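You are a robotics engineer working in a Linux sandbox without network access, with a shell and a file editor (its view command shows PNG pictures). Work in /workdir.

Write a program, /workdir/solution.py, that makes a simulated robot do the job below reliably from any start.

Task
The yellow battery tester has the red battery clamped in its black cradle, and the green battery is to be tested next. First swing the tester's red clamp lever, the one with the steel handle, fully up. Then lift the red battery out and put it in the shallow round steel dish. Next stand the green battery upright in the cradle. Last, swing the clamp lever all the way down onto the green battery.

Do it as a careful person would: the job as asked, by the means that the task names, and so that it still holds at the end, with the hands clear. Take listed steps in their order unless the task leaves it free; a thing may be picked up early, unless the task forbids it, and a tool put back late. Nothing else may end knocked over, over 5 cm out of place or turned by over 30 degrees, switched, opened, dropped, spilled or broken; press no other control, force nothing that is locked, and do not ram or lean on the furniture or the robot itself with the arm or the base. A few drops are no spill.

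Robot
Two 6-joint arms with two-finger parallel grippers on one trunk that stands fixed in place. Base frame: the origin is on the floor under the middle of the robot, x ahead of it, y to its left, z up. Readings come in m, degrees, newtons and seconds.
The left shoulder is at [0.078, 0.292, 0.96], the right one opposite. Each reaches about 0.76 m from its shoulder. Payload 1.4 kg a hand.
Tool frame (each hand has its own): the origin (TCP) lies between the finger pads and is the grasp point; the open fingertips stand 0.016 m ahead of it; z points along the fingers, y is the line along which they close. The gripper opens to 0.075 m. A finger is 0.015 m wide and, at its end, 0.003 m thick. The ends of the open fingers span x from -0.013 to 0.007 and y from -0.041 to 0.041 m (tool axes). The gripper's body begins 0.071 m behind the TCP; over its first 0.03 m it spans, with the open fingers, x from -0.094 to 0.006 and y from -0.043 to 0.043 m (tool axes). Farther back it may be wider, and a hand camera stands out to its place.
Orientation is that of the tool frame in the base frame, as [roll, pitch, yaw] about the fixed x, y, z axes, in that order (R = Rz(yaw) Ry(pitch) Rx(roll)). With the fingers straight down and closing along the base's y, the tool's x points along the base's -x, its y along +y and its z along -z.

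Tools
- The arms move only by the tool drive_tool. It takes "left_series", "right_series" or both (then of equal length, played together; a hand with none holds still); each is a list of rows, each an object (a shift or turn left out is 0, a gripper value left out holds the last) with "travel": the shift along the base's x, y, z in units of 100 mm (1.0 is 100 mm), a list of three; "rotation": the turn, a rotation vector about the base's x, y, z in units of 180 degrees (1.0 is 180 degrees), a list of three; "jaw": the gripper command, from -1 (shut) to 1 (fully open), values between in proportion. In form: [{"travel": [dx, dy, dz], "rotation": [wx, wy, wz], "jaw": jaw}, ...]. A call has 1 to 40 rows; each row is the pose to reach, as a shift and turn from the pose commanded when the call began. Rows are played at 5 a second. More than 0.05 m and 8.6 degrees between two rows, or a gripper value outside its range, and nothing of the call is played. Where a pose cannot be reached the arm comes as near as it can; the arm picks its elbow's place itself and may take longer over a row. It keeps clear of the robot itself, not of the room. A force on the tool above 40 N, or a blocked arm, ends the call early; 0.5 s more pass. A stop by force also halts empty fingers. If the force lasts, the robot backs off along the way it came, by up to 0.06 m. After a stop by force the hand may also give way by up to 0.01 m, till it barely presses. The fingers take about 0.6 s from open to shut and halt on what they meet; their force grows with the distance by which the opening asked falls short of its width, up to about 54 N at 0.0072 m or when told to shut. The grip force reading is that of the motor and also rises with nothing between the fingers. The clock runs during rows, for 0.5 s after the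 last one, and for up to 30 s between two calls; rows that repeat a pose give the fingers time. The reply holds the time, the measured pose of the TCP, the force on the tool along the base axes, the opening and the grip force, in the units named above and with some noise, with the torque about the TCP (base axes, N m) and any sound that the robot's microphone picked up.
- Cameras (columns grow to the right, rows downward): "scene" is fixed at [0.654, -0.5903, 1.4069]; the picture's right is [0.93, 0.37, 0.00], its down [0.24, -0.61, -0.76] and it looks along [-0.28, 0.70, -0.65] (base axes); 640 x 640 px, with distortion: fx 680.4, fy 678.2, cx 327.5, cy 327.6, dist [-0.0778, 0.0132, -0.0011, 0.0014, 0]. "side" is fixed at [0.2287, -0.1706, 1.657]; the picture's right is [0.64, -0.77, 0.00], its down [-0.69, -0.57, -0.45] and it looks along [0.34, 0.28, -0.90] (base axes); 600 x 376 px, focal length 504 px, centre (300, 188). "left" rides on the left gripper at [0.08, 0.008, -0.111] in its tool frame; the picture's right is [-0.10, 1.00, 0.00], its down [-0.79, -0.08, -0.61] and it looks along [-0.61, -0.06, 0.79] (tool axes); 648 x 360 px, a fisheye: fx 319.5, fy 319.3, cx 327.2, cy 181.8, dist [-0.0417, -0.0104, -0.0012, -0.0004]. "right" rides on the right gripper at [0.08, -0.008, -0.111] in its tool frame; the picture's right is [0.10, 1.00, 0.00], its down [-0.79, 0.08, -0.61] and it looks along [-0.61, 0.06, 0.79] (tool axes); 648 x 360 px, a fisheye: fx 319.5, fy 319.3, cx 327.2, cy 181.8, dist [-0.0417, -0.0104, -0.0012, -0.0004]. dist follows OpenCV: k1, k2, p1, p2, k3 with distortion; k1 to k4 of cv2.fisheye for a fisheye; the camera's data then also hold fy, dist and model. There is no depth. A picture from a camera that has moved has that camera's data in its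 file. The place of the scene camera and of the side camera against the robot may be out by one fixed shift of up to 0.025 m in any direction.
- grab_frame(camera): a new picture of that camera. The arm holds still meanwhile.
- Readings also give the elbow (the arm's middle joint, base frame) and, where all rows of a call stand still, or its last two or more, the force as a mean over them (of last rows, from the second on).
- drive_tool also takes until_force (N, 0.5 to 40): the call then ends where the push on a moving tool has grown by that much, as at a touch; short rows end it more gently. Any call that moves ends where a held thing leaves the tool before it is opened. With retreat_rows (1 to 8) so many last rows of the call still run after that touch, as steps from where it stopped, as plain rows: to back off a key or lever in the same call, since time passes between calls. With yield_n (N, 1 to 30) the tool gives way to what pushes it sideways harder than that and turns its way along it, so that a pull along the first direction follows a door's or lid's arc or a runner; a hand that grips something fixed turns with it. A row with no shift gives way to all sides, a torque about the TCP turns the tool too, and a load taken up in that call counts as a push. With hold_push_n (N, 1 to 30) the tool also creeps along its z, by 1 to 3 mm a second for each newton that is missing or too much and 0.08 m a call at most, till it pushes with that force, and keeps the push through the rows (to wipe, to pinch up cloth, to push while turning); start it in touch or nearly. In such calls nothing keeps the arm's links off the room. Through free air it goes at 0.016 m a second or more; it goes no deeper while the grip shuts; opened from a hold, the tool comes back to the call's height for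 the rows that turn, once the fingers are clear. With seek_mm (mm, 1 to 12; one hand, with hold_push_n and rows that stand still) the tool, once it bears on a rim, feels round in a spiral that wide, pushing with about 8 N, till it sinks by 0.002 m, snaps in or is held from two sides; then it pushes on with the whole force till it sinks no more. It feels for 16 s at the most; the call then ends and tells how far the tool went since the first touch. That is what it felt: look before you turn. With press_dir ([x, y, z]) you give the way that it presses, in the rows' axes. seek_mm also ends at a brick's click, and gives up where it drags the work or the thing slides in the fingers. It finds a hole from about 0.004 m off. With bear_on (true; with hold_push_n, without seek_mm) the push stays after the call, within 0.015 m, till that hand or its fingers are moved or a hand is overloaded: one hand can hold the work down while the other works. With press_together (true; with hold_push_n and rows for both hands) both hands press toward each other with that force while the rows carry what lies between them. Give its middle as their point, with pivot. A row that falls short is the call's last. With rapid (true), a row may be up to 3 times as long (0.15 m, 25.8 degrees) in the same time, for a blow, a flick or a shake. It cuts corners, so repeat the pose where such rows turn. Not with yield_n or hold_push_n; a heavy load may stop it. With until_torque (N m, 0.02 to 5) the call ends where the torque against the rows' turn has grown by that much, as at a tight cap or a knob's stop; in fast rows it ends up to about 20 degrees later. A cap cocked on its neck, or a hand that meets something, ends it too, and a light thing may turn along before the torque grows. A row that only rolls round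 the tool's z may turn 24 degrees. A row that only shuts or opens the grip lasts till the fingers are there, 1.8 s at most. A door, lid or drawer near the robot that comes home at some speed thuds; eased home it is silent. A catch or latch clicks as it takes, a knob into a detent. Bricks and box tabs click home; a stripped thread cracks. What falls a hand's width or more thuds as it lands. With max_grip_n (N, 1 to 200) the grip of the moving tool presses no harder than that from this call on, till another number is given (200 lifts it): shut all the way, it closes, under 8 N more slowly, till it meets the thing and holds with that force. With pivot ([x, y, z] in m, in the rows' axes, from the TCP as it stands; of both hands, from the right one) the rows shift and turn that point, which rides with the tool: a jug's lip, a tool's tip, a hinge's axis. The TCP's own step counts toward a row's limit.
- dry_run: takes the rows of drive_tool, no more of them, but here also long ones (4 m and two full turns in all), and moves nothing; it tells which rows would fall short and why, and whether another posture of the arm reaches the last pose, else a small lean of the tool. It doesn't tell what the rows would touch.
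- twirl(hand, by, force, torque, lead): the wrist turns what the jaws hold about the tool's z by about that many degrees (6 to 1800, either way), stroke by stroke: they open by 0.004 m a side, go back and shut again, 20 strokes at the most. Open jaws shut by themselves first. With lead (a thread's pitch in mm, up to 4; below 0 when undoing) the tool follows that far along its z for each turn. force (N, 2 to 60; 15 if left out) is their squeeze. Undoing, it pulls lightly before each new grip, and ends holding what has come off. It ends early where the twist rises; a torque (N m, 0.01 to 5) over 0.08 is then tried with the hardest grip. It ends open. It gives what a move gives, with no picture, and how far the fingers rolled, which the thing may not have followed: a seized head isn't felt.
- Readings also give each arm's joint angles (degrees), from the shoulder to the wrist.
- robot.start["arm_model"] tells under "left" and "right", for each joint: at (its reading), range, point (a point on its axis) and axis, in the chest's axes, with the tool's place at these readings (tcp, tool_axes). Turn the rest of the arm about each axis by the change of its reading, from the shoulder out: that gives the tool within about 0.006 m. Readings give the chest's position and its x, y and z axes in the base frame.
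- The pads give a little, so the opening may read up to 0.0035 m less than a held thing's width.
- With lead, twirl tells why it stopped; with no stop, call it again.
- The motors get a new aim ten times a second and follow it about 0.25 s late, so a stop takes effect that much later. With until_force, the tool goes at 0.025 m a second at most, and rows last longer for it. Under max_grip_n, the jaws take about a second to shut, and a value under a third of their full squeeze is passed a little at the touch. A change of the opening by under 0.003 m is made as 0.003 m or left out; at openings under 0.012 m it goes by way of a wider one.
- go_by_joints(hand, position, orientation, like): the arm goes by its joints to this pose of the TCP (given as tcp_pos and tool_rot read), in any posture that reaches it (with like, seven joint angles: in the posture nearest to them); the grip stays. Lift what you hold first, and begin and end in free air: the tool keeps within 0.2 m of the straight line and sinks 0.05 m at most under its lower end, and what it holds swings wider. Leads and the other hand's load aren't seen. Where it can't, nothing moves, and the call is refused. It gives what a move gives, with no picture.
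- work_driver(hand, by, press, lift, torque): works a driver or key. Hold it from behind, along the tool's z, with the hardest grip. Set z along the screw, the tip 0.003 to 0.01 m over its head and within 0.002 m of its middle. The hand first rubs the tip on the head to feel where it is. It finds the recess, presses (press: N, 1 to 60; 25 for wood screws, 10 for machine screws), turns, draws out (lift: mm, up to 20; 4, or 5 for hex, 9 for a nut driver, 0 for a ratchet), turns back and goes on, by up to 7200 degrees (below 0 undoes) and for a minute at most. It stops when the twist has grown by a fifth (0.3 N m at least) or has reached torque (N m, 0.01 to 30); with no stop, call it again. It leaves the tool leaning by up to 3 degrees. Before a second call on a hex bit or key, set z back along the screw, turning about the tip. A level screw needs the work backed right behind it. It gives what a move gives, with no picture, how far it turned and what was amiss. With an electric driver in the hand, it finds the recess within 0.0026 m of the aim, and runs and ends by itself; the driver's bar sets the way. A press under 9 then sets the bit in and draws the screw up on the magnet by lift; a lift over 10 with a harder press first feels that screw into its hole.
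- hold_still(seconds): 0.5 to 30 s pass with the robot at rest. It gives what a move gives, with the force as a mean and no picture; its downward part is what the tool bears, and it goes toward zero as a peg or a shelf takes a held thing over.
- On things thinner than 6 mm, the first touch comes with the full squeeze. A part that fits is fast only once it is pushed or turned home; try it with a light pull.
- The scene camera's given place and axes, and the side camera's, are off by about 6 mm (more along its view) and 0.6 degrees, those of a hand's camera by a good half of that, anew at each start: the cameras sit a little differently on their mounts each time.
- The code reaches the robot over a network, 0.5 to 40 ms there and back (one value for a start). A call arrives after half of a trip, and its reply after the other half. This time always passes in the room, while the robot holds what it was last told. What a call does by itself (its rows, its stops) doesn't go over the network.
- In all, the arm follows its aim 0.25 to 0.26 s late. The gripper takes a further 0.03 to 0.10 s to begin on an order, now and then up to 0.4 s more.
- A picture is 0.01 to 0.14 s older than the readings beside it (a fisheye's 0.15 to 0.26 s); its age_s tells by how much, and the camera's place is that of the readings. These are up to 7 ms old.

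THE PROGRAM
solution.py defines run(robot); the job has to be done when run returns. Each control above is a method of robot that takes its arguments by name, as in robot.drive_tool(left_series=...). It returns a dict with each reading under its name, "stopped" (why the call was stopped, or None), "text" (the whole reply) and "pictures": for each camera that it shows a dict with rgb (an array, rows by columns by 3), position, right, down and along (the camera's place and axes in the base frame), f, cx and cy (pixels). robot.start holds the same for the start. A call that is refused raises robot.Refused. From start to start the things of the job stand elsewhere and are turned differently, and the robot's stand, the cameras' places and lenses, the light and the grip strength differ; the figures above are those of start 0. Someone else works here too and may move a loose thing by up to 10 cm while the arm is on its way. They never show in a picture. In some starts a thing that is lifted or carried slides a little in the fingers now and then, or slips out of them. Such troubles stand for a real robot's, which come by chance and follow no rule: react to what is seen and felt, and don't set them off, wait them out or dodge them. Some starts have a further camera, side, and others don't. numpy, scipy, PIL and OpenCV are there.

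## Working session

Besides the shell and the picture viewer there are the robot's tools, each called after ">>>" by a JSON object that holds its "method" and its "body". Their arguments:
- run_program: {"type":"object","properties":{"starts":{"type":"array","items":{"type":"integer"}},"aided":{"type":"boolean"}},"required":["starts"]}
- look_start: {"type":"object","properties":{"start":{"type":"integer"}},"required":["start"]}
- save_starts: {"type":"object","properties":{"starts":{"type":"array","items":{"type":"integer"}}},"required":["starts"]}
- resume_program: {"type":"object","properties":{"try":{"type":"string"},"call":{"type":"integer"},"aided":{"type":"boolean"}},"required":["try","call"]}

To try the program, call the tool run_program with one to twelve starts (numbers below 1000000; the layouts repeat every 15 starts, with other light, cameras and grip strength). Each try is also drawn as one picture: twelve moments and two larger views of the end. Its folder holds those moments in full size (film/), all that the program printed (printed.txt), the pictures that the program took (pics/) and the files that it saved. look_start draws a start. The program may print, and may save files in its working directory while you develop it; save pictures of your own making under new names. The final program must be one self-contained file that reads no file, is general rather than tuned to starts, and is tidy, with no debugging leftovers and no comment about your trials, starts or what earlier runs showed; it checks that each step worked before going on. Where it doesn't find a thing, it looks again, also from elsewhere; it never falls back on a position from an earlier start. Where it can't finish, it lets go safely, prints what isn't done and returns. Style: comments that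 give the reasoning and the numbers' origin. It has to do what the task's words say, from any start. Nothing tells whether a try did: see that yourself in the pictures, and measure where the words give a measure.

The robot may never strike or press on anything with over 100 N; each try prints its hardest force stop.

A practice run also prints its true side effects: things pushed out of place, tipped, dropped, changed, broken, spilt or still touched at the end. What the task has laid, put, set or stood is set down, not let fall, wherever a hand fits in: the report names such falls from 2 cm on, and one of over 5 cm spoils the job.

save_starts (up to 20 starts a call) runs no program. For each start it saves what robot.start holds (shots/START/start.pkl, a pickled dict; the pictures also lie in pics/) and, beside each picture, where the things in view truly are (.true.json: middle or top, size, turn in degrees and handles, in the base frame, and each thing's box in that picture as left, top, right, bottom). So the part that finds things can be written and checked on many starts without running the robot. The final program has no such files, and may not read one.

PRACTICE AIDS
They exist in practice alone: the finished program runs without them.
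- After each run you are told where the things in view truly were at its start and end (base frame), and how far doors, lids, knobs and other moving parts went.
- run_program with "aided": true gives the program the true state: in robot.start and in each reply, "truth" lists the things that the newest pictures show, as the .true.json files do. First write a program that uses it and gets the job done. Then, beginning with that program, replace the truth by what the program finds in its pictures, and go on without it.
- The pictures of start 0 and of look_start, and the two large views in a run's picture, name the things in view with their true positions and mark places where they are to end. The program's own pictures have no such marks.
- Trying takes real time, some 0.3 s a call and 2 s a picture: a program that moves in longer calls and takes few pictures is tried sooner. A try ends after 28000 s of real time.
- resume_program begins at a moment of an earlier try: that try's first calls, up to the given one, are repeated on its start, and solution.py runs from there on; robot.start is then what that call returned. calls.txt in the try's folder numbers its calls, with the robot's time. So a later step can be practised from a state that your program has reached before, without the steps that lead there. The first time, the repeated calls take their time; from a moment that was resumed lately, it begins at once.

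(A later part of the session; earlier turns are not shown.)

>>> {"method": "run_program", "body": {"starts": [254,255,256,257,258,259,260,261,262,263,264,265]}}

```text
start 254: the program ran to its end; ended at 512 s after 213 calls; force stops 0; side effects: none; picture: runs/039_start254/film.png
truly, at the start (base frame, m): battery tester contact arm middle [0.609, 0.061, 0.884], turned to 1.2 degrees (shut 0.0, open 100.0); torch battery middle [0.599, 0.061, 0.837], turned -90.0 degrees; steel parts dish middle [0.51, -0.16, 0.793], turned -90.0 degrees; torch battery middle [0.6, 0.18, 0.81], turned -90.0 degrees; battery tester cradle top [0.599, 0.061, 0.807], turned -90.0 degrees; battery tester test button middle [0.587, -0.023, 0.811], slid to -0.0 (shut 0.0, open 0.005); battery tester middle [0.62, 0.017, 0.826], turned -90.0 degrees
truly, at the end (base frame, m): battery tester contact arm middle [0.618, 0.062, 0.884], turned to 1.2 degrees (shut 0.0, open 100.0); torch battery middle [0.509, -0.165, 0.814], turned -129.0 degrees; steel parts dish middle [0.51, -0.16, 0.793], turned -90.0 degrees; torch battery middle [0.611, 0.061, 0.837], turned -72.0 degrees; battery tester cradle top [0.609, 0.063, 0.807], turned -91.0 degrees; combination spanner middle [0.61, 0.382, 0.783], turned -90.0 degrees
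truly, parts that move: battery tester contact arm turns from 0 (shut) to 100 (open) degrees: 1.2 at the start, 0.8 to 100 on the way, 1.2 at the end; battery tester test button slides from 0 (shut) to 5 (open) mm: -0 at the start, -0 to -0 on the way, -0 at the end; bearing packer lid turns from 0 (shut) to 100 (open) degrees: -0 at the start, -0 to -0 on the way, -0 at the end; bearing packer lever turns from 0 (shut) to 14 (open) degrees: -0 at the start, -0 to -0 on the way, -0 at the end
Step: swing the lever up
Step: swing the lever up
Step: put the red battery in the dish
Step: stand the green battery in the cradle
Step: swing the lever down
Done: the red battery is in the dish, and the green one is clamped in the cradle.

start 255: the program ran to its end; ended at 564 s after 247 calls; force stops 0; side effects: none; picture: runs/039_start255/film.png
truly, at the start (base frame, m): battery tester contact arm middle [0.609, 0.074, 0.884], turned to 1.2 degrees (shut 0.0, open 100.0); torch battery middle [0.6, 0.074, 0.837], turned -90.0 degrees; steel parts dish middle [0.511, -0.183, 0.793], turned -167.0 degrees; torch battery middle [0.601, 0.168, 0.81], turned -99.0 degrees; battery tester cradle top [0.6, 0.074, 0.807], turned -90.0 degrees; battery tester test button middle [0.587, -0.01, 0.811], slid to -0.0 (shut 0.0, open 0.005); battery tester middle [0.621, 0.03, 0.826], turned -90.0 degrees
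truly, at the end (base frame, m): battery tester contact arm middle [0.604, 0.08, 0.884], turned to 1.2 degrees (shut 0.0, open 100.0); torch battery middle [0.524, -0.181, 0.814], turned -97.0 degrees; steel parts dish middle [0.511, -0.183, 0.793], turned -167.0 degrees; torch battery middle [0.598, 0.078, 0.837], turned -78.0 degrees; battery tester cradle top [0.595, 0.079, 0.807], turned -89.0 degrees; combination spanner middle [0.61, 0.395, 0.783], turned -90.0 degrees
truly, parts that move: battery tester contact arm turns from 0 (shut) to 100 (open) degrees: 1.2 at the start, 0.9 to 100 on the way, 1.2 at the end; battery tester test button slides from 0 (shut) to 5 (open) mm: -0 at the start, -0 to -0 on the way, -0 at the end; bearing packer lid turns from 0 (shut) to 100 (open) degrees: -0 at the start, -0 to -0 on the way, -0 at the end; bearing packer lever turns from 0 (shut) to 14 (open) degrees: -0 at the start, -0 to -0 on the way, -0 at the end
Step: swing the lever up
Step: swing the lever up
Step: put the red battery in the dish
Step: stand the green battery in the cradle
Step: swing the lever down
Done: the red battery is in the dish, and the green one is clamped in the cradle.

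start 256: the program ran to its end; ended at 446 s after 181 calls; force stops 0; side effects: none; picture: runs/039_start256/film.png
truly, at the start (base frame, m): battery tester contact arm middle [0.509, 0.143, 0.884], turned to 1.2 degrees (shut 0.0, open 100.0); torch battery middle [0.499, 0.143, 0.837], turned -90.0 degrees; steel parts dish middle [0.368, -0.18, 0.793], turned 6.0 degrees; torch battery middle [0.356, 0.291, 0.81], turned 57.0 degrees; battery tester cradle top [0.5, 0.143, 0.807], turned -90.0 degrees; dry ball bearing middle [0.55, -0.138, 0.787], turned -90.0 degrees; bearing packer lever middle [0.648, -0.343, 0.876], turned to -0.0 degrees (shut 0.0, open 14.0); bearing packer lid middle [0.646, -0.243, 0.827], turned to -0.0 degrees (shut 0.0, open 100.0); sanding block middle [0.54, -0.53, 0.797], turned -90.0 degrees; bearing packer middle [0.67, -0.288, 0.809], turned -90.0 degrees; battery tester test button middle [0.487, 0.059, 0.811], slid to -0.0 (shut 0.0, open 0.005); battery tester middle [0.521, 0.099, 0.826], turned -90.0 degrees; polishing pad middle [0.65, -0.53, 0.794]; new spark plug middle [0.61, 0.307, 0.829], turned -90.0 degrees; scouring pad middle [0.6, -0.64, 0.795]; combination spanner middle [0.51, 0.464, 0.783], turned -90.0 degrees
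truly, at the end (base frame, m): battery tester contact arm middle [0.51, 0.147, 0.884], turned to 1.2 degrees (shut 0.0, open 100.0); torch battery middle [0.383, -0.186, 0.814], turned -155.0 degrees; steel parts dish middle [0.368, -0.18, 0.793], turned 6.0 degrees; torch battery middle [0.503, 0.146, 0.837], turned 25.0 degrees; battery tester cradle top [0.501, 0.147, 0.807], turned -90.0 degrees; combination spanner middle [0.51, 0.464, 0.783], turned -90.0 degrees; sanding block middle [0.54, -0.53, 0.797], turned -90.0 degrees; old spark plug middle [0.61, 0.397, 0.829], turned -90.0 degrees; new spark plug middle [0.61, 0.307, 0.829], turned -90.0 degrees; bearing packer lever middle [0.648, -0.343, 0.876], turned to -0.0 degrees (shut 0.0, open 14.0); cylinder head middle [0.61, 0.352, 0.799], turned -90.0 degrees; socket middle [0.63, 0.51, 0.797], turned -90.0 degrees; scouring pad middle [0.6, -0.64, 0.795]; polishing pad middle [0.65, -0.53, 0.794]
truly, parts that move: battery tester contact arm turns from 0 (shut) to 100 (open) degrees: 1.2 at the start, 1 to 100 on the way, 1.2 at the end; bearing packer lever turns from 0 (shut) to 14 (open) degrees: -0 at the start, -0 to -0 on the way, -0 at the end; bearing packer lid turns from 0 (shut) to 100 (open) degrees: -0 at the start, -0 to -0 on the way, -0 at the end; battery tester test button slides from 0 (shut) to 5 (open) mm: -0 at the start, -0 to -0 on the way, -0 at the end
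Step: swing the lever up
Step: swing the lever up
Step: put the red battery in the dish
Step: stand the green battery in the cradle
Step: swing the lever down
Done: the red battery is in the dish, and the green one is clamped in the cradle.

start 257: the program ran to its end; ended at 583 s after 259 calls; force stops 0; side effects: none; picture: runs/039_start257/film.png
truly, at the start (base frame, m): battery tester contact arm middle [0.559, -0.039, 0.884], turned to 1.2 degrees (shut 0.0, open 100.0); torch battery middle [0.549, -0.039, 0.837], turned -90.0 degrees; steel parts dish middle [0.46, -0.26, 0.793], turned -90.0 degrees; torch battery middle [0.55, 0.08, 0.81], turned -90.0 degrees; battery tester cradle top [0.549, -0.039, 0.807], turned -90.0 degrees; battery tester test button middle [0.537, -0.123, 0.811], slid to -0.0 (shut 0.0, open 0.005); battery tester middle [0.57, -0.083, 0.826], turned -90.0 degrees; dry ball bearing middle [0.6, -0.32, 0.787], turned -90.0 degrees; combination spanner middle [0.56, 0.282, 0.783], turned -90.0 degrees
truly, at the end (base frame, m): battery tester contact arm middle [0.556, -0.033, 0.884], turned to 1.2 degrees (shut 0.0, open 100.0); torch battery middle [0.467, -0.263, 0.814], turned -83.0 degrees; steel parts dish middle [0.46, -0.26, 0.793], turned -90.0 degrees; torch battery middle [0.55, -0.033, 0.837], turned -130.0 degrees; battery tester cradle top [0.547, -0.033, 0.807], turned -89.0 degrees; combination spanner middle [0.56, 0.282, 0.783], turned -90.0 degrees; dry ball bearing middle [0.6, -0.32, 0.787], turned -90.0 degrees
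truly, parts that move: battery tester contact arm turns from 0 (shut) to 100 (open) degrees: 1.2 at the start, 1.1 to 100 on the way, 1.2 at the end; battery tester test button slides from 0 (shut) to 5 (open) mm: -0 at the start, -0 to -0 on the way, -0 at the end; bearing packer lid turns from 0 (shut) to 100 (open) degrees: -0 at the start, -0 to -0 on the way, -0 at the end; bearing packer lever turns from 0 (shut) to 14 (open) degrees: -0 at the start, -0 to -0 on the way, -0 at the end
Step: swing the lever up
Step: swing the lever up
Step: put the red battery in the dish
Step: stand the green battery in the cradle
Step: swing the lever down
Done: the red battery is in the dish, and the green one is clamped in the cradle.

start 258: the program ran to its end; ended at 536 s after 213 calls; force stops 0; side effects: none; picture: runs/039_start258/film.png
truly, at the start (base frame, m): battery tester contact arm middle [0.559, 0.011, 0.884], turned to 1.2 degrees (shut 0.0, open 100.0); torch battery middle [0.549, 0.011, 0.837], turned -90.0 degrees; steel parts dish middle [0.46, -0.21, 0.793], turned -90.0 degrees; torch battery middle [0.55, 0.13, 0.81], turned -90.0 degrees; battery tester cradle top [0.549, 0.011, 0.807], turned -90.0 degrees; battery tester test button middle [0.537, -0.073, 0.811], slid to -0.0 (shut 0.0, open 0.005); battery tester middle [0.57, -0.033, 0.826], turned -90.0 degrees; dry ball bearing middle [0.6, -0.27, 0.787], turned -90.0 degrees
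truly, at the end (base frame, m): battery tester contact arm middle [0.55, 0.018, 0.884], turned to 1.2 degrees (shut 0.0, open 100.0); torch battery middle [0.468, -0.213, 0.814], turned -140.0 degrees; steel parts dish middle [0.46, -0.21, 0.793], turned -90.0 degrees; torch battery middle [0.543, 0.017, 0.837], turned -84.0 degrees; battery tester cradle top [0.541, 0.018, 0.807], turned -89.0 degrees; combination spanner middle [0.56, 0.332, 0.783], turned -90.0 degrees
truly, parts that move: battery tester contact arm turns from 0 (shut) to 100 (open) degrees: 1.2 at the start, 1.1 to 100 on the way, 1.2 at the end; battery tester test button slides from 0 (shut) to 5 (open) mm: -0 at the start, -0 to -0 on the way, -0 at the end; bearing packer lid turns from 0 (shut) to 100 (open) degrees: -0 at the start, -0 to -0 on the way, -0 at the end; bearing packer lever turns from 0 (shut) to 14 (open) degrees: -0 at the start, -0 to -0 on the way, -0 at the end
Step: swing the lever up
Step: swing the lever up
Step: put the red battery in the dish
Step: stand the green battery in the cradle
Step: swing the lever down
Done: the red battery is in the dish, and the green one is clamped in the cradle.

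start 259: the program ran to its end; ended at 443 s after 187 calls; force stops 0; side effects: none; picture: runs/039_start259/film.png
truly, at the start (base frame, m): battery tester contact arm middle [0.509, 0.154, 0.884], turned to 1.2 degrees (shut 0.0, open 100.0); torch battery middle [0.499, 0.154, 0.837], turned -90.0 degrees; steel parts dish middle [0.313, -0.014, 0.793], turned 157.0 degrees; torch battery middle [0.466, 0.301, 0.81], turned -177.0 degrees; battery tester cradle top [0.5, 0.154, 0.807], turned -90.0 degrees; dry ball bearing middle [0.55, -0.127, 0.787], turned -90.0 degrees; bearing packer lever middle [0.648, -0.332, 0.876], turned to -0.0 degrees (shut 0.0, open 14.0); bearing packer lid middle [0.646, -0.232, 0.827], turned to -0.0 degrees (shut 0.0, open 100.0); sanding block middle [0.54, -0.53, 0.797], turned -90.0 degrees; bearing packer middle [0.67, -0.277, 0.809], turned -90.0 degrees; battery tester test button middle [0.487, 0.07, 0.811], slid to -0.0 (shut 0.0, open 0.005); battery tester middle [0.521, 0.11, 0.826], turned -90.0 degrees; polishing pad middle [0.65, -0.53, 0.794]; new spark plug middle [0.61, 0.318, 0.829], turned -90.0 degrees; combination spanner middle [0.51, 0.475, 0.783], turned -90.0 degrees; old spark plug middle [0.61, 0.408, 0.829], turned -90.0 degrees
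truly, at the end (base frame, m): battery tester contact arm middle [0.506, 0.154, 0.884], turned to 1.2 degrees (shut 0.0, open 100.0); torch battery middle [0.317, -0.025, 0.814], turned -141.0 degrees; steel parts dish middle [0.313, -0.014, 0.793], turned 157.0 degrees; torch battery middle [0.5, 0.154, 0.837], turned 179.0 degrees; battery tester cradle top [0.497, 0.154, 0.807], turned -90.0 degrees; combination spanner middle [0.51, 0.475, 0.783], turned -90.0 degrees; sanding block middle [0.54, -0.53, 0.797], turned -90.0 degrees; old spark plug middle [0.61, 0.408, 0.829], turned -90.0 degrees; new spark plug middle [0.61, 0.318, 0.829], turned -90.0 degrees; cylinder head middle [0.61, 0.363, 0.799], turned -90.0 degrees; bearing packer lever middle [0.648, -0.332, 0.876], turned to -0.0 degrees (shut 0.0, open 14.0); socket middle [0.63, 0.51, 0.797], turned -90.0 degrees; battery tester middle [0.518, 0.11, 0.826], turned -90.0 degrees; battery tester test button middle [0.485, 0.07, 0.811], slid to -0.0 (shut 0.0, open 0.005)
truly, parts that move: battery tester contact arm turns from 0 (shut) to 100 (open) degrees: 1.2 at the start, 1.1 to 100 on the way, 1.2 at the end; bearing packer lever turns from 0 (shut) to 14 (open) degrees: -0 at the start, -0 to -0 on the way, -0 at the end; bearing packer lid turns from 0 (shut) to 100 (open) degrees: -0 at the start, -0 to -0 on the way, -0 at the end; battery tester test button slides from 0 (shut) to 5 (open) mm: -0 at the start, -0 to -0 on the way, -0 at the end
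Step: swing the lever up
Step: swing the lever up
Step: put the red battery in the dish
Step: stand the green battery in the cradle
Step: swing the lever down
Done: the red battery is in the dish, and the green one is clamped in the cradle.

start 260: the program ran to its end; ended at 445 s after 195 calls; force stops 0; side effects: none; picture: runs/039_start260/film.png
truly, at the start (base frame, m): battery tester contact arm middle [0.559, 0.102, 0.884], turned to 1.1 degrees (shut 0.0, open 100.0); torch battery middle [0.549, 0.102, 0.837], turned -90.0 degrees; steel parts dish middle [0.375, -0.169, 0.793], turned 133.0 degrees; torch battery middle [0.472, 0.188, 0.81], turned 32.0 degrees; battery tester cradle top [0.55, 0.102, 0.807], turned -90.0 degrees; battery tester test button middle [0.537, 0.018, 0.811], slid to -0.0 (shut 0.0, open 0.005); battery tester middle [0.571, 0.058, 0.826], turned -90.0 degrees; new spark plug middle [0.66, 0.266, 0.829], turned -90.0 degrees; dry ball bearing middle [0.6, -0.179, 0.787], turned -90.0 degrees
truly, at the end (base frame, m): battery tester contact arm middle [0.561, 0.106, 0.884], turned to 1.2 degrees (shut 0.0, open 100.0); torch battery middle [0.379, -0.169, 0.814], turned -155.0 degrees; steel parts dish middle [0.375, -0.169, 0.793], turned 133.0 degrees; torch battery middle [0.554, 0.104, 0.837], turned 57.0 degrees; battery tester cradle top [0.552, 0.106, 0.807], turned -90.0 degrees; combination spanner middle [0.56, 0.423, 0.783], turned -90.0 degrees; sanding block middle [0.59, -0.58, 0.797], turned -90.0 degrees
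truly, parts that move: battery tester contact arm turns from 0 (shut) to 100 (open) degrees: 1.1 at the start, 0.8 to 100 on the way, 1.2 at the end; battery tester test button slides from 0 (shut) to 5 (open) mm: -0 at the start, -0 to -0 on the way, -0 at the end; bearing packer lid turns from 0 (shut) to 100 (open) degrees: -0 at the start, -0 to -0 on the way, -0 at the end; bearing packer lever turns from 0 (shut) to 14 (open) degrees: -0 at the start, -0 to -0 on the way, -0 at the end
Step: swing the lever up
Step: swing the lever up
Step: put the red battery in the dish
Step: stand the green battery in the cradle
Step: swing the lever down
Done: the red battery is in the dish, and the green one is clamped in the cradle.

start 261: the program ran to its end; ended at 415 s after 168 calls; force stops 0; side effects: none; picture: runs/039_start261/film.png
truly, at the start (base frame, m): battery tester contact arm middle [0.459, 0.118, 0.884], turned to 1.1 degrees (shut 0.0, open 100.0); torch battery middle [0.449, 0.118, 0.837], turned -90.0 degrees; steel parts dish middle [0.287, -0.153, 0.793], turned 179.0 degrees; torch battery middle [0.376, 0.11, 0.81], turned 9.0 degrees; battery tester cradle top [0.45, 0.118, 0.807], turned -90.0 degrees; dry ball bearing middle [0.5, -0.163, 0.787], turned -90.0 degrees; bearing packer lid middle [0.596, -0.268, 0.827], turned to -0.0 degrees (shut 0.0, open 100.0); bearing packer lever middle [0.598, -0.368, 0.876], turned to -0.0 degrees (shut 0.0, open 14.0); bearing packer middle [0.62, -0.313, 0.809], turned -90.0 degrees; battery tester test button middle [0.437, 0.034, 0.811], slid to -0.0 (shut 0.0, open 0.005); battery tester middle [0.47, 0.074, 0.826], turned -90.0 degrees; sanding block middle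 [0.49, -0.58, 0.797], turned -90.0 degrees; new spark plug middle [0.56, 0.282, 0.829], turned -90.0 degrees; polishing pad middle [0.6, -0.58, 0.794]; cylinder head middle [0.56, 0.327, 0.799], turned -90.0 degrees; old spark plug middle [0.56, 0.372, 0.829], turned -90.0 degrees
truly, at the end (base frame, m): battery tester contact arm middle [0.465, 0.118, 0.884], turned to 1.2 degrees (shut 0.0, open 100.0); torch battery middle [0.297, -0.152, 0.814], turned -146.0 degrees; steel parts dish middle [0.287, -0.153, 0.793], turned 179.0 degrees; torch battery middle [0.458, 0.119, 0.837], turned 32.0 degrees; battery tester cradle top [0.456, 0.118, 0.807], turned -91.0 degrees; combination spanner middle [0.46, 0.439, 0.783], turned -90.0 degrees; sanding block middle [0.49, -0.58, 0.797], turned -90.0 degrees; old spark plug middle [0.56, 0.372, 0.829], turned -90.0 degrees; bearing packer lever middle [0.598, -0.368, 0.876], turned to -0.0 degrees (shut 0.0, open 14.0); new spark plug middle [0.56, 0.282, 0.829], turned -90.0 degrees; cylinder head middle [0.56, 0.327, 0.799], turned -90.0 degrees; socket middle [0.58, 0.46, 0.797], turned -90.0 degrees; bearing packer lid middle [0.596, -0.268, 0.827], turned to -0.0 degrees (shut 0.0, open 100.0); dry ball bearing middle [0.5, -0.163, 0.787], turned -90.0 degrees; polishing pad middle [0.6, -0.58, 0.794]; bearing packer middle [0.62, -0.313, 0.809], turned -90.0 degrees
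truly, parts that move: battery tester contact arm turns from 0 (shut) to 100 (open) degrees: 1.1 at the start, 0.9 to 100 on the way, 1.2 at the end; bearing packer lid turns from 0 (shut) to 100 (open) degrees: -0 at the start, -0 to -0 on the way, -0 at the end; bearing packer lever turns from 0 (shut) to 14 (open) degrees: -0 at the start, -0 to -0 on the way, -0 at the end; battery tester test button slides from 0 (shut) to 5 (open) mm: -0 at the start, -0 to -0 on the way, -0 at the end
Step: swing the lever up
Step: swing the lever up
Step: put the red battery in the dish
Step: stand the green battery in the cradle
Step: swing the lever down
Done: the red battery is in the dish, and the green one is clamped in the cradle.

start 262: the program ran to its end; ended at 472 s after 181 calls; force stops 0; side effects: none; picture: runs/039_start262/film.png
truly, at the start (base frame, m): battery tester contact arm middle [0.509, 0.038, 0.884], turned to 1.2 degrees (shut 0.0, open 100.0); torch battery middle [0.5, 0.038, 0.837], turned -90.0 degrees; steel parts dish middle [0.366, -0.067, 0.793], turned -122.0 degrees; torch battery middle [0.46, 0.234, 0.81], turned 9.0 degrees; battery tester cradle top [0.5, 0.038, 0.807], turned -90.0 degrees; battery tester test button middle [0.487, -0.046, 0.811], slid to -0.0 (shut 0.0, open 0.005); battery tester middle [0.521, -0.006, 0.826], turned -90.0 degrees; new spark plug middle [0.61, 0.202, 0.829], turned -90.0 degrees; combination spanner middle [0.51, 0.359, 0.783], turned -90.0 degrees; cylinder head middle [0.61, 0.247, 0.799], turned -90.0 degrees; dry ball bearing middle [0.55, -0.243, 0.787], turned -90.0 degrees
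truly, at the end (base frame, m): battery tester contact arm middle [0.515, 0.037, 0.884], turned to 1.2 degrees (shut 0.0, open 100.0); torch battery middle [0.376, -0.07, 0.814], turned -143.0 degrees; steel parts dish middle [0.366, -0.067, 0.793], turned -122.0 degrees; torch battery middle [0.508, 0.038, 0.837], turned 16.0 degrees; battery tester cradle top [0.506, 0.037, 0.807], turned -91.0 degrees; combination spanner middle [0.51, 0.359, 0.783], turned -90.0 degrees; sanding block middle [0.54, -0.63, 0.797], turned -90.0 degrees; old spark plug middle [0.61, 0.292, 0.829], turned -90.0 degrees; bearing packer lever middle [0.648, -0.448, 0.876], turned to -0.0 degrees (shut 0.0, open 14.0); dry ball bearing middle [0.55, -0.243, 0.787], turned -90.0 degrees; socket middle [0.63, 0.41, 0.797], turned -90.0 degrees; cylinder head middle [0.61, 0.247, 0.799], turned -90.0 degrees; bearing packer lid middle [0.646, -0.348, 0.827], turned to -0.0 degrees (shut 0.0, open 100.0); new spark plug middle [0.61, 0.202, 0.829], turned -90.0 degrees
truly, parts that move: battery tester contact arm turns from 0 (shut) to 100 (open) degrees: 1.2 at the start, 0.9 to 100 on the way, 1.2 at the end; battery tester test button slides from 0 (shut) to 5 (open) mm: -0 at the start, -0 to -0 on the way, -0 at the end; bearing packer lever turns from 0 (shut) to 14 (open) degrees: -0 at the start, -0 to -0 on the way, -0 at the end; bearing packer lid turns from 0 (shut) to 100 (open) degrees: -0 at the start, -0 to -0 on the way, -0 at the end
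Step: swing the lever up
Step: swing the lever up
Step: put the red battery in the dish
Step: stand the green battery in the cradle
Step: swing the lever down
Done: the red battery is in the dish, and the green one is clamped in the cradle.

start 263: the program ran to its end; ended at 453 s after 176 calls; force stops 0; side effects: none; picture: runs/039_start263/film.png
truly, at the start (base frame, m): battery tester contact arm middle [0.509, 0.092, 0.884], turned to 1.2 degrees (shut 0.0, open 100.0); torch battery middle [0.499, 0.092, 0.837], turned -90.0 degrees; steel parts dish middle [0.348, -0.19, 0.793], turned 23.0 degrees; torch battery middle [0.427, 0.165, 0.81], turned 105.0 degrees; battery tester cradle top [0.5, 0.092, 0.807], turned -90.0 degrees; dry ball bearing middle [0.55, -0.19, 0.787], turned -90.0 degrees; bearing packer lid middle [0.646, -0.295, 0.827], turned to -0.0 degrees (shut 0.0, open 100.0); bearing packer lever middle [0.648, -0.395, 0.876], turned to -0.0 degrees (shut 0.0, open 14.0); bearing packer middle [0.67, -0.34, 0.809], turned -90.0 degrees; sanding block middle [0.54, -0.58, 0.797], turned -90.0 degrees; battery tester test button middle [0.487, 0.008, 0.811], slid to -0.0 (shut 0.0, open 0.005); battery tester middle [0.521, 0.048, 0.826], turned -90.0 degrees; polishing pad middle [0.65, -0.58, 0.794]; new spark plug middle [0.61, 0.255, 0.829], turned -90.0 degrees; combination spanner middle [0.51, 0.412, 0.783], turned -90.0 degrees; cylinder head middle [0.61, 0.3, 0.799], turned -90.0 degrees
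truly, at the end (base frame, m): battery tester contact arm middle [0.508, 0.095, 0.884], turned to 1.2 degrees (shut 0.0, open 100.0); torch battery middle [0.347, -0.189, 0.814], turned -146.0 degrees; steel parts dish middle [0.348, -0.19, 0.793], turned 23.0 degrees; torch battery middle [0.5, 0.094, 0.837], turned 119.0 degrees; battery tester cradle top [0.498, 0.095, 0.807], turned -90.0 degrees; combination spanner middle [0.51, 0.412, 0.783], turned -90.0 degrees; sanding block middle [0.54, -0.58, 0.797], turned -90.0 degrees; old spark plug middle [0.61, 0.345, 0.829], turned -90.0 degrees; bearing packer lever middle [0.648, -0.395, 0.876], turned to -0.0 degrees (shut 0.0, open 14.0); socket middle [0.63, 0.46, 0.797], turned -90.0 degrees; cylinder head middle [0.61, 0.3, 0.799], turned -90.0 degrees; new spark plug middle [0.61, 0.255, 0.829], turned -90.0 degrees; dry ball bearing middle [0.55, -0.19, 0.787], turned -90.0 degrees
truly, parts that move: battery tester contact arm turns from 0 (shut) to 100 (open) degrees: 1.2 at the start, 1 to 100 on the way, 1.2 at the end; bearing packer lid turns from 0 (shut) to 100 (open) degrees: -0 at the start, -0 to -0 on the way, -0 at the end; bearing packer lever turns from 0 (shut) to 14 (open) degrees: -0 at the start, -0 to -0 on the way, -0 at the end; battery tester test button slides from 0 (shut) to 5 (open) mm: -0 at the start, -0 to -0 on the way, -0 at the end
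Step: swing the lever up
Step: swing the lever up
Step: put the red battery in the dish
Step: stand the green battery in the cradle
Step: swing the lever down
Done: the red battery is in the dish, and the green one is clamped in the cradle.

start 264: the program ran to its end; ended at 467 s after 197 calls; force stops 0; side effects: none; picture: runs/039_start264/film.png
truly, at the start (base frame, m): battery tester contact arm middle [0.559, 0.161, 0.884], turned to 1.2 degrees (shut 0.0, open 100.0); torch battery middle [0.549, 0.161, 0.837], turned -90.0 degrees; steel parts dish middle [0.46, -0.06, 0.793], turned -90.0 degrees; torch battery middle [0.55, 0.28, 0.81], turned -90.0 degrees; battery tester cradle top [0.549, 0.161, 0.807], turned -90.0 degrees; sanding block middle [0.59, -0.48, 0.797], turned -90.0 degrees; dry ball bearing middle [0.6, -0.12, 0.787], turned -90.0 degrees; bearing packer lever middle [0.698, -0.325, 0.876], turned to -0.0 degrees (shut 0.0, open 14.0); bearing packer lid middle [0.696, -0.225, 0.827], turned to -0.0 degrees (shut 0.0, open 100.0); bearing packer middle [0.72, -0.27, 0.809], turned -90.0 degrees; polishing pad middle [0.7, -0.48, 0.794]; battery tester test button middle [0.537, 0.077, 0.811], slid to -0.0 (shut 0.0, open 0.005); scouring pad middle [0.65, -0.59, 0.795]; battery tester middle [0.57, 0.117, 0.826], turned -90.0 degrees; combination spanner middle [0.56, 0.482, 0.783], turned -90.0 degrees; new spark plug middle [0.66, 0.325, 0.829], turned -90.0 degrees
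truly, at the end (base frame, m): battery tester contact arm middle [0.557, 0.168, 0.884], turned to 1.2 degrees (shut 0.0, open 100.0); torch battery middle [0.465, -0.063, 0.814], turned -133.0 degrees; steel parts dish middle [0.46, -0.06, 0.793], turned -90.0 degrees; torch battery middle [0.551, 0.168, 0.837], turned -87.0 degrees; battery tester cradle top [0.548, 0.168, 0.807], turned -89.0 degrees; combination spanner middle [0.56, 0.482, 0.783], turned -90.0 degrees; sanding block middle [0.59, -0.48, 0.797], turned -90.0 degrees; old spark plug middle [0.66, 0.415, 0.829], turned -90.0 degrees
truly, parts that move: battery tester contact arm turns from 0 (shut) to 100 (open) degrees: 1.2 at the start, 0.9 to 100 on the way, 1.2 at the end; bearing packer lever turns from 0 (shut) to 14 (open) degrees: -0 at the start, -0 to -0 on the way, -0 at the end; bearing packer lid turns from 0 (shut) to 100 (open) degrees: -0 at the start, -0 to -0 on the way, -0 at the end; battery tester test button slides from 0 (shut) to 5 (open) mm: -0 at the start, -0 to -0 on the way, -0 at the end
Step: swing the lever up
Step: swing the lever up
Step: put the red battery in the dish
Step: stand the green battery in the cradle
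Step: swing the lever down
Done: the red battery is in the dish, and the green one is clamped in the cradle.

start 265: the program ran to its end; ended at 458 s after 179 calls; force stops 0; side effects: none; picture: runs/039_start265/film.png
truly, at the start (base frame, m): battery tester contact arm middle [0.509, 0.178, 0.884], turned to 1.1 degrees (shut 0.0, open 100.0); torch battery middle [0.499, 0.178, 0.837], turned -90.0 degrees; steel parts dish middle [0.294, -0.092, 0.793], turned 12.0 degrees; torch battery middle [0.47, 0.325, 0.81], turned -173.0 degrees; battery tester cradle top [0.5, 0.178, 0.807], turned -90.0 degrees; bearing packer lever middle [0.648, -0.308, 0.876], turned to -0.0 degrees (shut 0.0, open 14.0); dry ball bearing middle [0.55, -0.103, 0.787], turned -90.0 degrees; bearing packer lid middle [0.646, -0.208, 0.827], turned to -0.0 degrees (shut 0.0, open 100.0); sanding block middle [0.54, -0.53, 0.797], turned -90.0 degrees; bearing packer middle [0.67, -0.253, 0.809], turned -90.0 degrees; polishing pad middle [0.65, -0.53, 0.794]; battery tester test button middle [0.487, 0.094, 0.811], slid to -0.0 (shut 0.0, open 0.005); battery tester middle [0.521, 0.134, 0.826], turned -90.0 degrees; new spark plug middle [0.61, 0.342, 0.829], turned -90.0 degrees; combination spanner middle [0.51, 0.499, 0.783], turned -90.0 degrees; scouring pad middle [0.6, -0.64, 0.795]
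truly, at the end (base frame, m): battery tester contact arm middle [0.507, 0.182, 0.884], turned to 1.2 degrees (shut 0.0, open 100.0); torch battery middle [0.297, -0.094, 0.814], turned -151.0 degrees; steel parts dish middle [0.294, -0.092, 0.793], turned 12.0 degrees; torch battery middle [0.5, 0.182, 0.837], turned 175.0 degrees; battery tester cradle top [0.498, 0.182, 0.807], turned -90.0 degrees; combination spanner middle [0.51, 0.499, 0.783], turned -90.0 degrees; sanding block middle [0.54, -0.53, 0.797], turned -90.0 degrees; old spark plug middle [0.61, 0.432, 0.829], turned -90.0 degrees; new spark plug middle [0.61, 0.342, 0.829], turned -90.0 degrees; cylinder head middle [0.61, 0.387, 0.799], turned -90.0 degrees; bearing packer lever middle [0.648, -0.308, 0.876], turned to -0.0 degrees (shut 0.0, open 14.0); socket middle [0.63, 0.51, 0.797], turned -90.0 degrees
truly, parts that move: battery tester contact arm turns from 0 (shut) to 100 (open) degrees: 1.1 at the start, 0.9 to 100 on the way, 1.2 at the end; bearing packer lever turns from 0 (shut) to 14 (open) degrees: -0 at the start, -0 to -0 on the way, -0 at the end; bearing packer lid turns from 0 (shut) to 100 (open) degrees: -0 at the start, -0 to -0 on the way, -0 at the end; battery tester test button slides from 0 (shut) to 5 (open) mm: -0 at the start, -0 to -0 on the way, -0 at the end; crane pump lever turns from 0 (shut) to 40 (open) degrees: -0 at the start, -0 to -0 on the way, -0 at the end
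Step: swing the lever up
Step: swing the lever up
Step: put the red battery in the dish
Step: stand the green battery in the cradle
Step: swing the lever down
Done: the red battery is in the dish, and the green one is clamped in the cradle.
```

```bash
cd /workdir; cmp solution.py old/v9/solution.py && cmp solution.py runs/039_start265/solution.py && echo same; python3 - <<'E'
from PIL import Image,ImageDraw
W=Image.new('RGB',(1600,1200))
for i,s in enumerate(range(254,266)):
    im=Image.open(f'runs/039_start{s}/film.png').convert('RGB').crop((120,600,520,1000))
    ImageDraw.Draw(im).text((5,5),str(s),fill=(255,255,0));W.paste(im,(400*(i%4),400*(i//4)))
W.save('v/ends039.png')
E
```

```text
same
```

View /workdir/v/ends039.png

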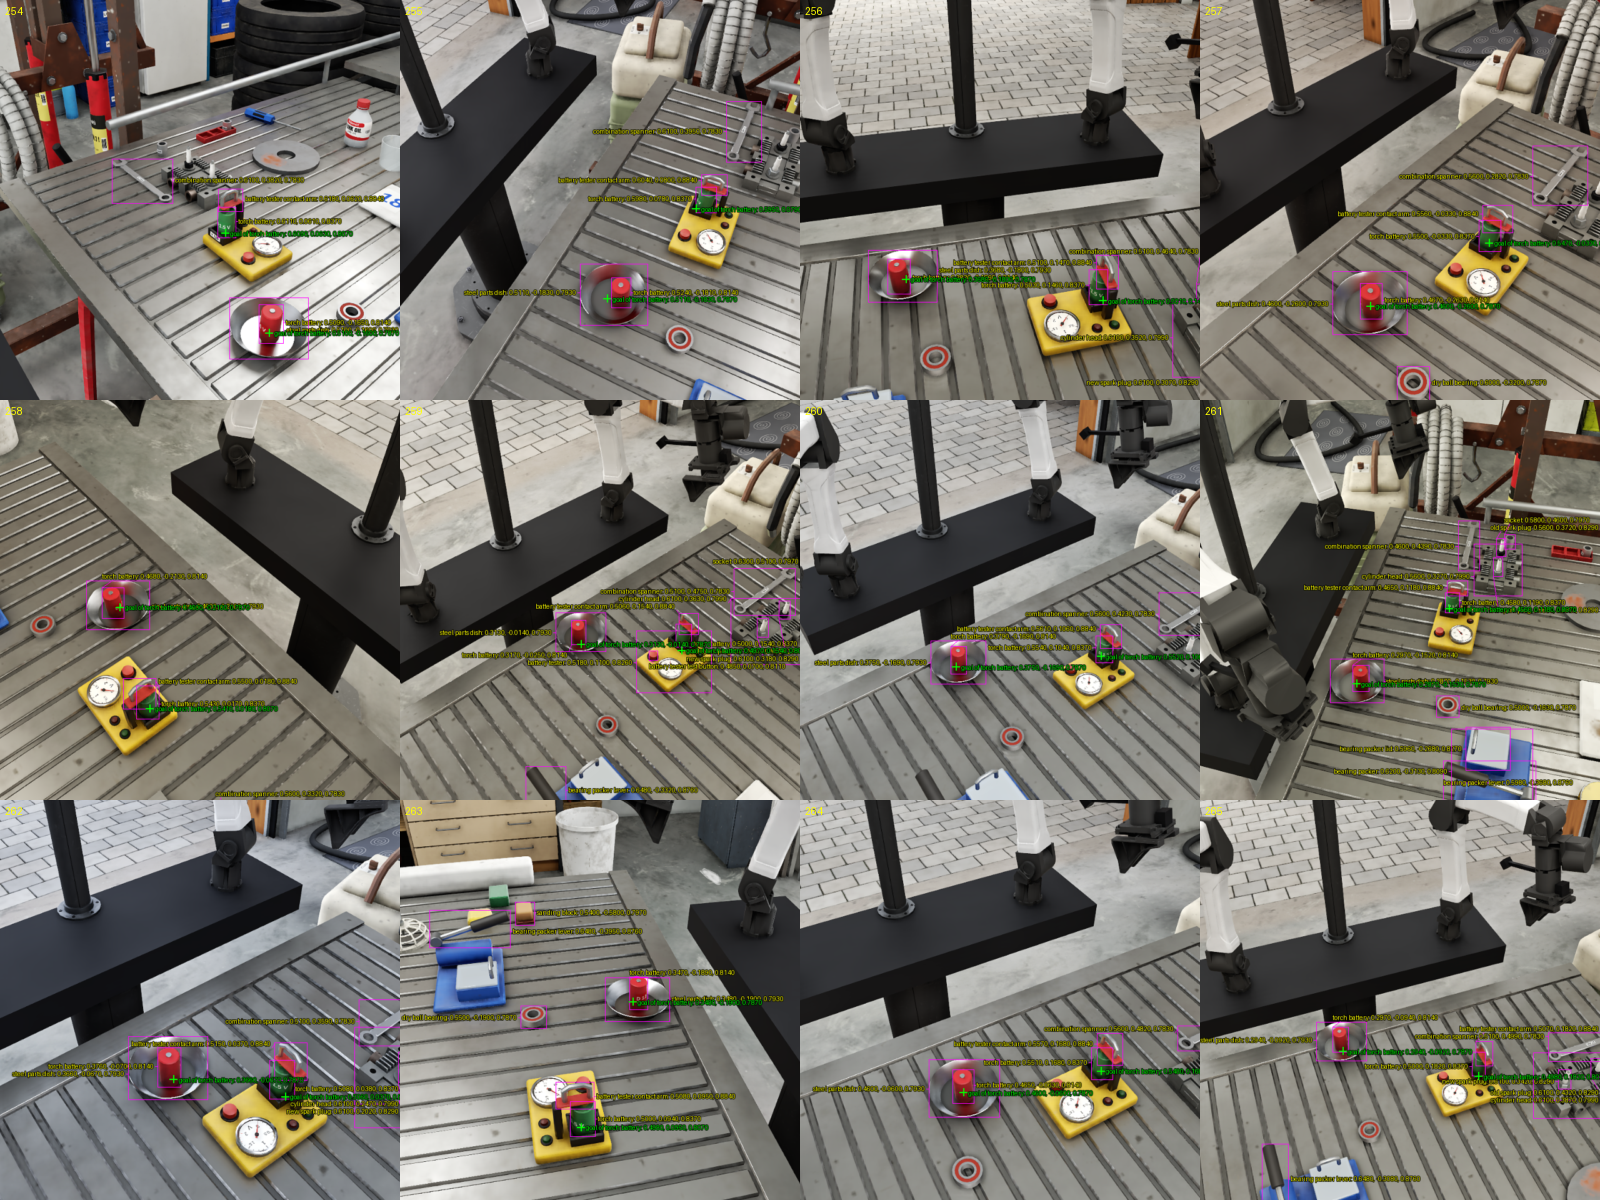

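>>> {"method": "run_program", "body": {"starts": [253,228,237,242]}}

```text
start 253: the program ran to its end; ended at 512 s after 224 calls; force stops 0; side effects: none; picture: runs/040_start253/film.png
truly, at the start (base frame, m): battery tester contact arm middle [0.609, 0.111, 0.884], turned to 1.2 degrees (shut 0.0, open 100.0); torch battery middle [0.599, 0.111, 0.837], turned -90.0 degrees; steel parts dish middle [0.51, -0.11, 0.793], turned -90.0 degrees; torch battery middle [0.6, 0.23, 0.81], turned -90.0 degrees; battery tester cradle top [0.599, 0.111, 0.807], turned -90.0 degrees; dry ball bearing middle [0.65, -0.17, 0.787], turned -90.0 degrees; sanding block middle [0.64, -0.53, 0.797], turned -90.0 degrees; bearing packer lid middle [0.746, -0.275, 0.827], turned to -0.0 degrees (shut 0.0, open 100.0); bearing packer lever middle [0.748, -0.375, 0.876], turned to -0.0 degrees (shut 0.0, open 14.0); bearing packer middle [0.77, -0.32, 0.809], turned -90.0 degrees; battery tester test button middle [0.587, 0.027, 0.811], slid to -0.0 (shut 0.0, open 0.005); battery tester middle [0.62, 0.067, 0.826], turned -90.0 degrees; polishing pad middle [0.75, -0.53, 0.794]
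truly, at the end (base frame, m): battery tester contact arm middle [0.613, 0.113, 0.884], turned to 1.2 degrees (shut 0.0, open 100.0); torch battery middle [0.502, -0.106, 0.814], turned -144.0 degrees; steel parts dish middle [0.51, -0.11, 0.793], turned -90.0 degrees; torch battery middle [0.606, 0.113, 0.837], turned -101.0 degrees; battery tester cradle top [0.604, 0.113, 0.807], turned -91.0 degrees; combination spanner middle [0.61, 0.432, 0.783], turned -90.0 degrees
truly, parts that move: battery tester contact arm turns from 0 (shut) to 100 (open) degrees: 1.2 at the start, 0.9 to 100 on the way, 1.2 at the end; bearing packer lid turns from 0 (shut) to 100 (open) degrees: -0 at the start, -0 to -0 on the way, -0 at the end; bearing packer lever turns from 0 (shut) to 14 (open) degrees: -0 at the start, -0 to -0 on the way, -0 at the end; battery tester test button slides from 0 (shut) to 5 (open) mm: -0 at the start, -0 to -0 on the way, -0 at the end
Step: swing the lever up
Step: swing the lever up
Step: put the red battery in the dish
Step: stand the green battery in the cradle
Step: swing the lever down
Done: the red battery is in the dish, and the green one is clamped in the cradle.

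start 228: the program ran to its end; ended at 507 s after 226 calls; force stops 0; side effects: none; picture: runs/040_start228/film.png
truly, at the start (base frame, m): battery tester contact arm middle [0.559, 0.011, 0.884], turned to 1.2 degrees (shut 0.0, open 100.0); torch battery middle [0.549, 0.011, 0.837], turned -90.0 degrees; steel parts dish middle [0.46, -0.21, 0.793], turned -90.0 degrees; torch battery middle [0.55, 0.13, 0.81], turned -90.0 degrees; battery tester cradle top [0.549, 0.011, 0.807], turned -90.0 degrees; battery tester test button middle [0.537, -0.073, 0.811], slid to -0.0 (shut 0.0, open 0.005); battery tester middle [0.57, -0.033, 0.826], turned -90.0 degrees; dry ball bearing middle [0.6, -0.27, 0.787], turned -90.0 degrees; combination spanner middle [0.56, 0.332, 0.783], turned -90.0 degrees; new spark plug middle [0.66, 0.175, 0.829], turned -90.0 degrees; old spark plug middle [0.66, 0.265, 0.829], turned -90.0 degrees; cylinder head middle [0.66, 0.22, 0.799], turned -90.0 degrees
truly, at the end (base frame, m): battery tester contact arm middle [0.553, 0.019, 0.884], turned to 1.2 degrees (shut 0.0, open 100.0); torch battery middle [0.466, -0.212, 0.814], turned -142.0 degrees; steel parts dish middle [0.46, -0.21, 0.793], turned -90.0 degrees; torch battery middle [0.547, 0.019, 0.837], turned -88.0 degrees; battery tester cradle top [0.543, 0.019, 0.807], turned -89.0 degrees; combination spanner middle [0.56, 0.332, 0.783], turned -90.0 degrees; dry ball bearing middle [0.6, -0.27, 0.787], turned -90.0 degrees
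truly, parts that move: battery tester contact arm turns from 0 (shut) to 100 (open) degrees: 1.2 at the start, 0.9 to 100 on the way, 1.2 at the end; battery tester test button slides from 0 (shut) to 5 (open) mm: -0 at the start, -0 to -0 on the way, -0 at the end; bearing packer lid turns from 0 (shut) to 100 (open) degrees: -0 at the start, -0 to -0 on the way, -0 at the end; bearing packer lever turns from 0 (shut) to 14 (open) degrees: -0 at the start, -0 to -0 on the way, -0 at the end
Step: swing the lever up
Step: swing the lever up
Step: put the red battery in the dish
Step: stand the green battery in the cradle
Step: swing the lever down
Done: the red battery is in the dish, and the green one is clamped in the cradle.

start 237: the program ran to its end; ended at 463 s after 192 calls; force stops 0; side effects: none; picture: runs/040_start237/film.png
truly, at the start (base frame, m): battery tester contact arm middle [0.509, 0.095, 0.884], turned to 1.2 degrees (shut 0.0, open 100.0); torch battery middle [0.499, 0.095, 0.837], turned -90.0 degrees; steel parts dish middle [0.409, -0.262, 0.793], turned 24.0 degrees; torch battery middle [0.471, 0.244, 0.81], turned 63.0 degrees; battery tester cradle top [0.5, 0.095, 0.807], turned -90.0 degrees; battery tester test button middle [0.487, 0.011, 0.811], slid to -0.0 (shut 0.0, open 0.005); battery tester middle [0.521, 0.051, 0.826], turned -90.0 degrees; dry ball bearing middle [0.55, -0.186, 0.787], turned -90.0 degrees; new spark plug middle [0.61, 0.259, 0.829], turned -90.0 degrees; combination spanner middle [0.51, 0.416, 0.783], turned -90.0 degrees; cylinder head middle [0.61, 0.304, 0.799], turned -90.0 degrees; old spark plug middle [0.61, 0.349, 0.829], turned -90.0 degrees
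truly, at the end (base frame, m): battery tester contact arm middle [0.512, 0.096, 0.884], turned to 1.2 degrees (shut 0.0, open 100.0); torch battery middle [0.418, -0.26, 0.814], turned -146.0 degrees; steel parts dish middle [0.409, -0.262, 0.793], turned 24.0 degrees; torch battery middle [0.505, 0.095, 0.837], turned 62.0 degrees; battery tester cradle top [0.503, 0.096, 0.807], turned -90.0 degrees; combination spanner middle [0.51, 0.416, 0.783], turned -90.0 degrees; sanding block middle [0.54, -0.58, 0.797], turned -90.0 degrees; old spark plug middle [0.61, 0.349, 0.829], turned -90.0 degrees; bearing packer lever middle [0.648, -0.391, 0.876], turned to -0.0 degrees (shut 0.0, open 14.0); dry ball bearing middle [0.55, -0.186, 0.787], turned -90.0 degrees; new spark plug middle [0.61, 0.259, 0.829], turned -90.0 degrees; cylinder head middle [0.61, 0.304, 0.799], turned -90.0 degrees; socket middle [0.63, 0.46, 0.797], turned -90.0 degrees
truly, parts that move: battery tester contact arm turns from 0 (shut) to 100 (open) degrees: 1.2 at the start, 0.9 to 100 on the way, 1.2 at the end; battery tester test button slides from 0 (shut) to 5 (open) mm: -0 at the start, -0 to -0 on the way, -0 at the end; bearing packer lever turns from 0 (shut) to 14 (open) degrees: -0 at the start, -0 to -0 on the way, -0 at the end; bearing packer lid turns from 0 (shut) to 100 (open) degrees: -0 at the start, -0 to -0 on the way, -0 at the end
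Step: swing the lever up
Step: swing the lever up
Step: put the red battery in the dish
Step: stand the green battery in the cradle
Step: swing the lever down
Done: the red battery is in the dish, and the green one is clamped in the cradle.

start 242: the program ran to its end; ended at 571 s after 243 calls; force stops 0; side effects: none; picture: runs/040_start242/film.png
truly, at the start (base frame, m): battery tester contact arm middle [0.559, -0.039, 0.884], turned to 1.2 degrees (shut 0.0, open 100.0); torch battery middle [0.549, -0.039, 0.837], turned -90.0 degrees; steel parts dish middle [0.46, -0.26, 0.793], turned -90.0 degrees; torch battery middle [0.55, 0.08, 0.81], turned -90.0 degrees; battery tester cradle top [0.549, -0.039, 0.807], turned -90.0 degrees; battery tester test button middle [0.537, -0.123, 0.811], slid to -0.0 (shut 0.0, open 0.005); battery tester middle [0.57, -0.083, 0.826], turned -90.0 degrees; combination spanner middle [0.56, 0.282, 0.783], turned -90.0 degrees
truly, at the end (base frame, m): battery tester contact arm middle [0.556, -0.033, 0.884], turned to 1.2 degrees (shut 0.0, open 100.0); torch battery middle [0.465, -0.264, 0.814], turned -85.0 degrees; steel parts dish middle [0.46, -0.26, 0.793], turned -90.0 degrees; torch battery middle [0.549, -0.032, 0.837], turned -83.0 degrees; battery tester cradle top [0.546, -0.033, 0.807], turned -90.0 degrees; combination spanner middle [0.56, 0.282, 0.783], turned -90.0 degrees
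truly, parts that move: battery tester contact arm turns from 0 (shut) to 100 (open) degrees: 1.2 at the start, 1 to 100 on the way, 1.2 at the end; battery tester test button slides from 0 (shut) to 5 (open) mm: -0 at the start, -0 to -0 on the way, -0 at the end; bearing packer lid turns from 0 (shut) to 100 (open) degrees: -0 at the start, -0 to -0 on the way, -0 at the end; bearing packer lever turns from 0 (shut) to 14 (open) degrees: -0 at the start, -0 to -0 on the way, -0 at the end
Step: swing the lever up
Step: swing the lever up
Step: put the red battery in the dish
Step: stand the green battery in the cradle
Step: swing the lever down
Done: the red battery is in the dish, and the green one is clamped in the cradle.
```

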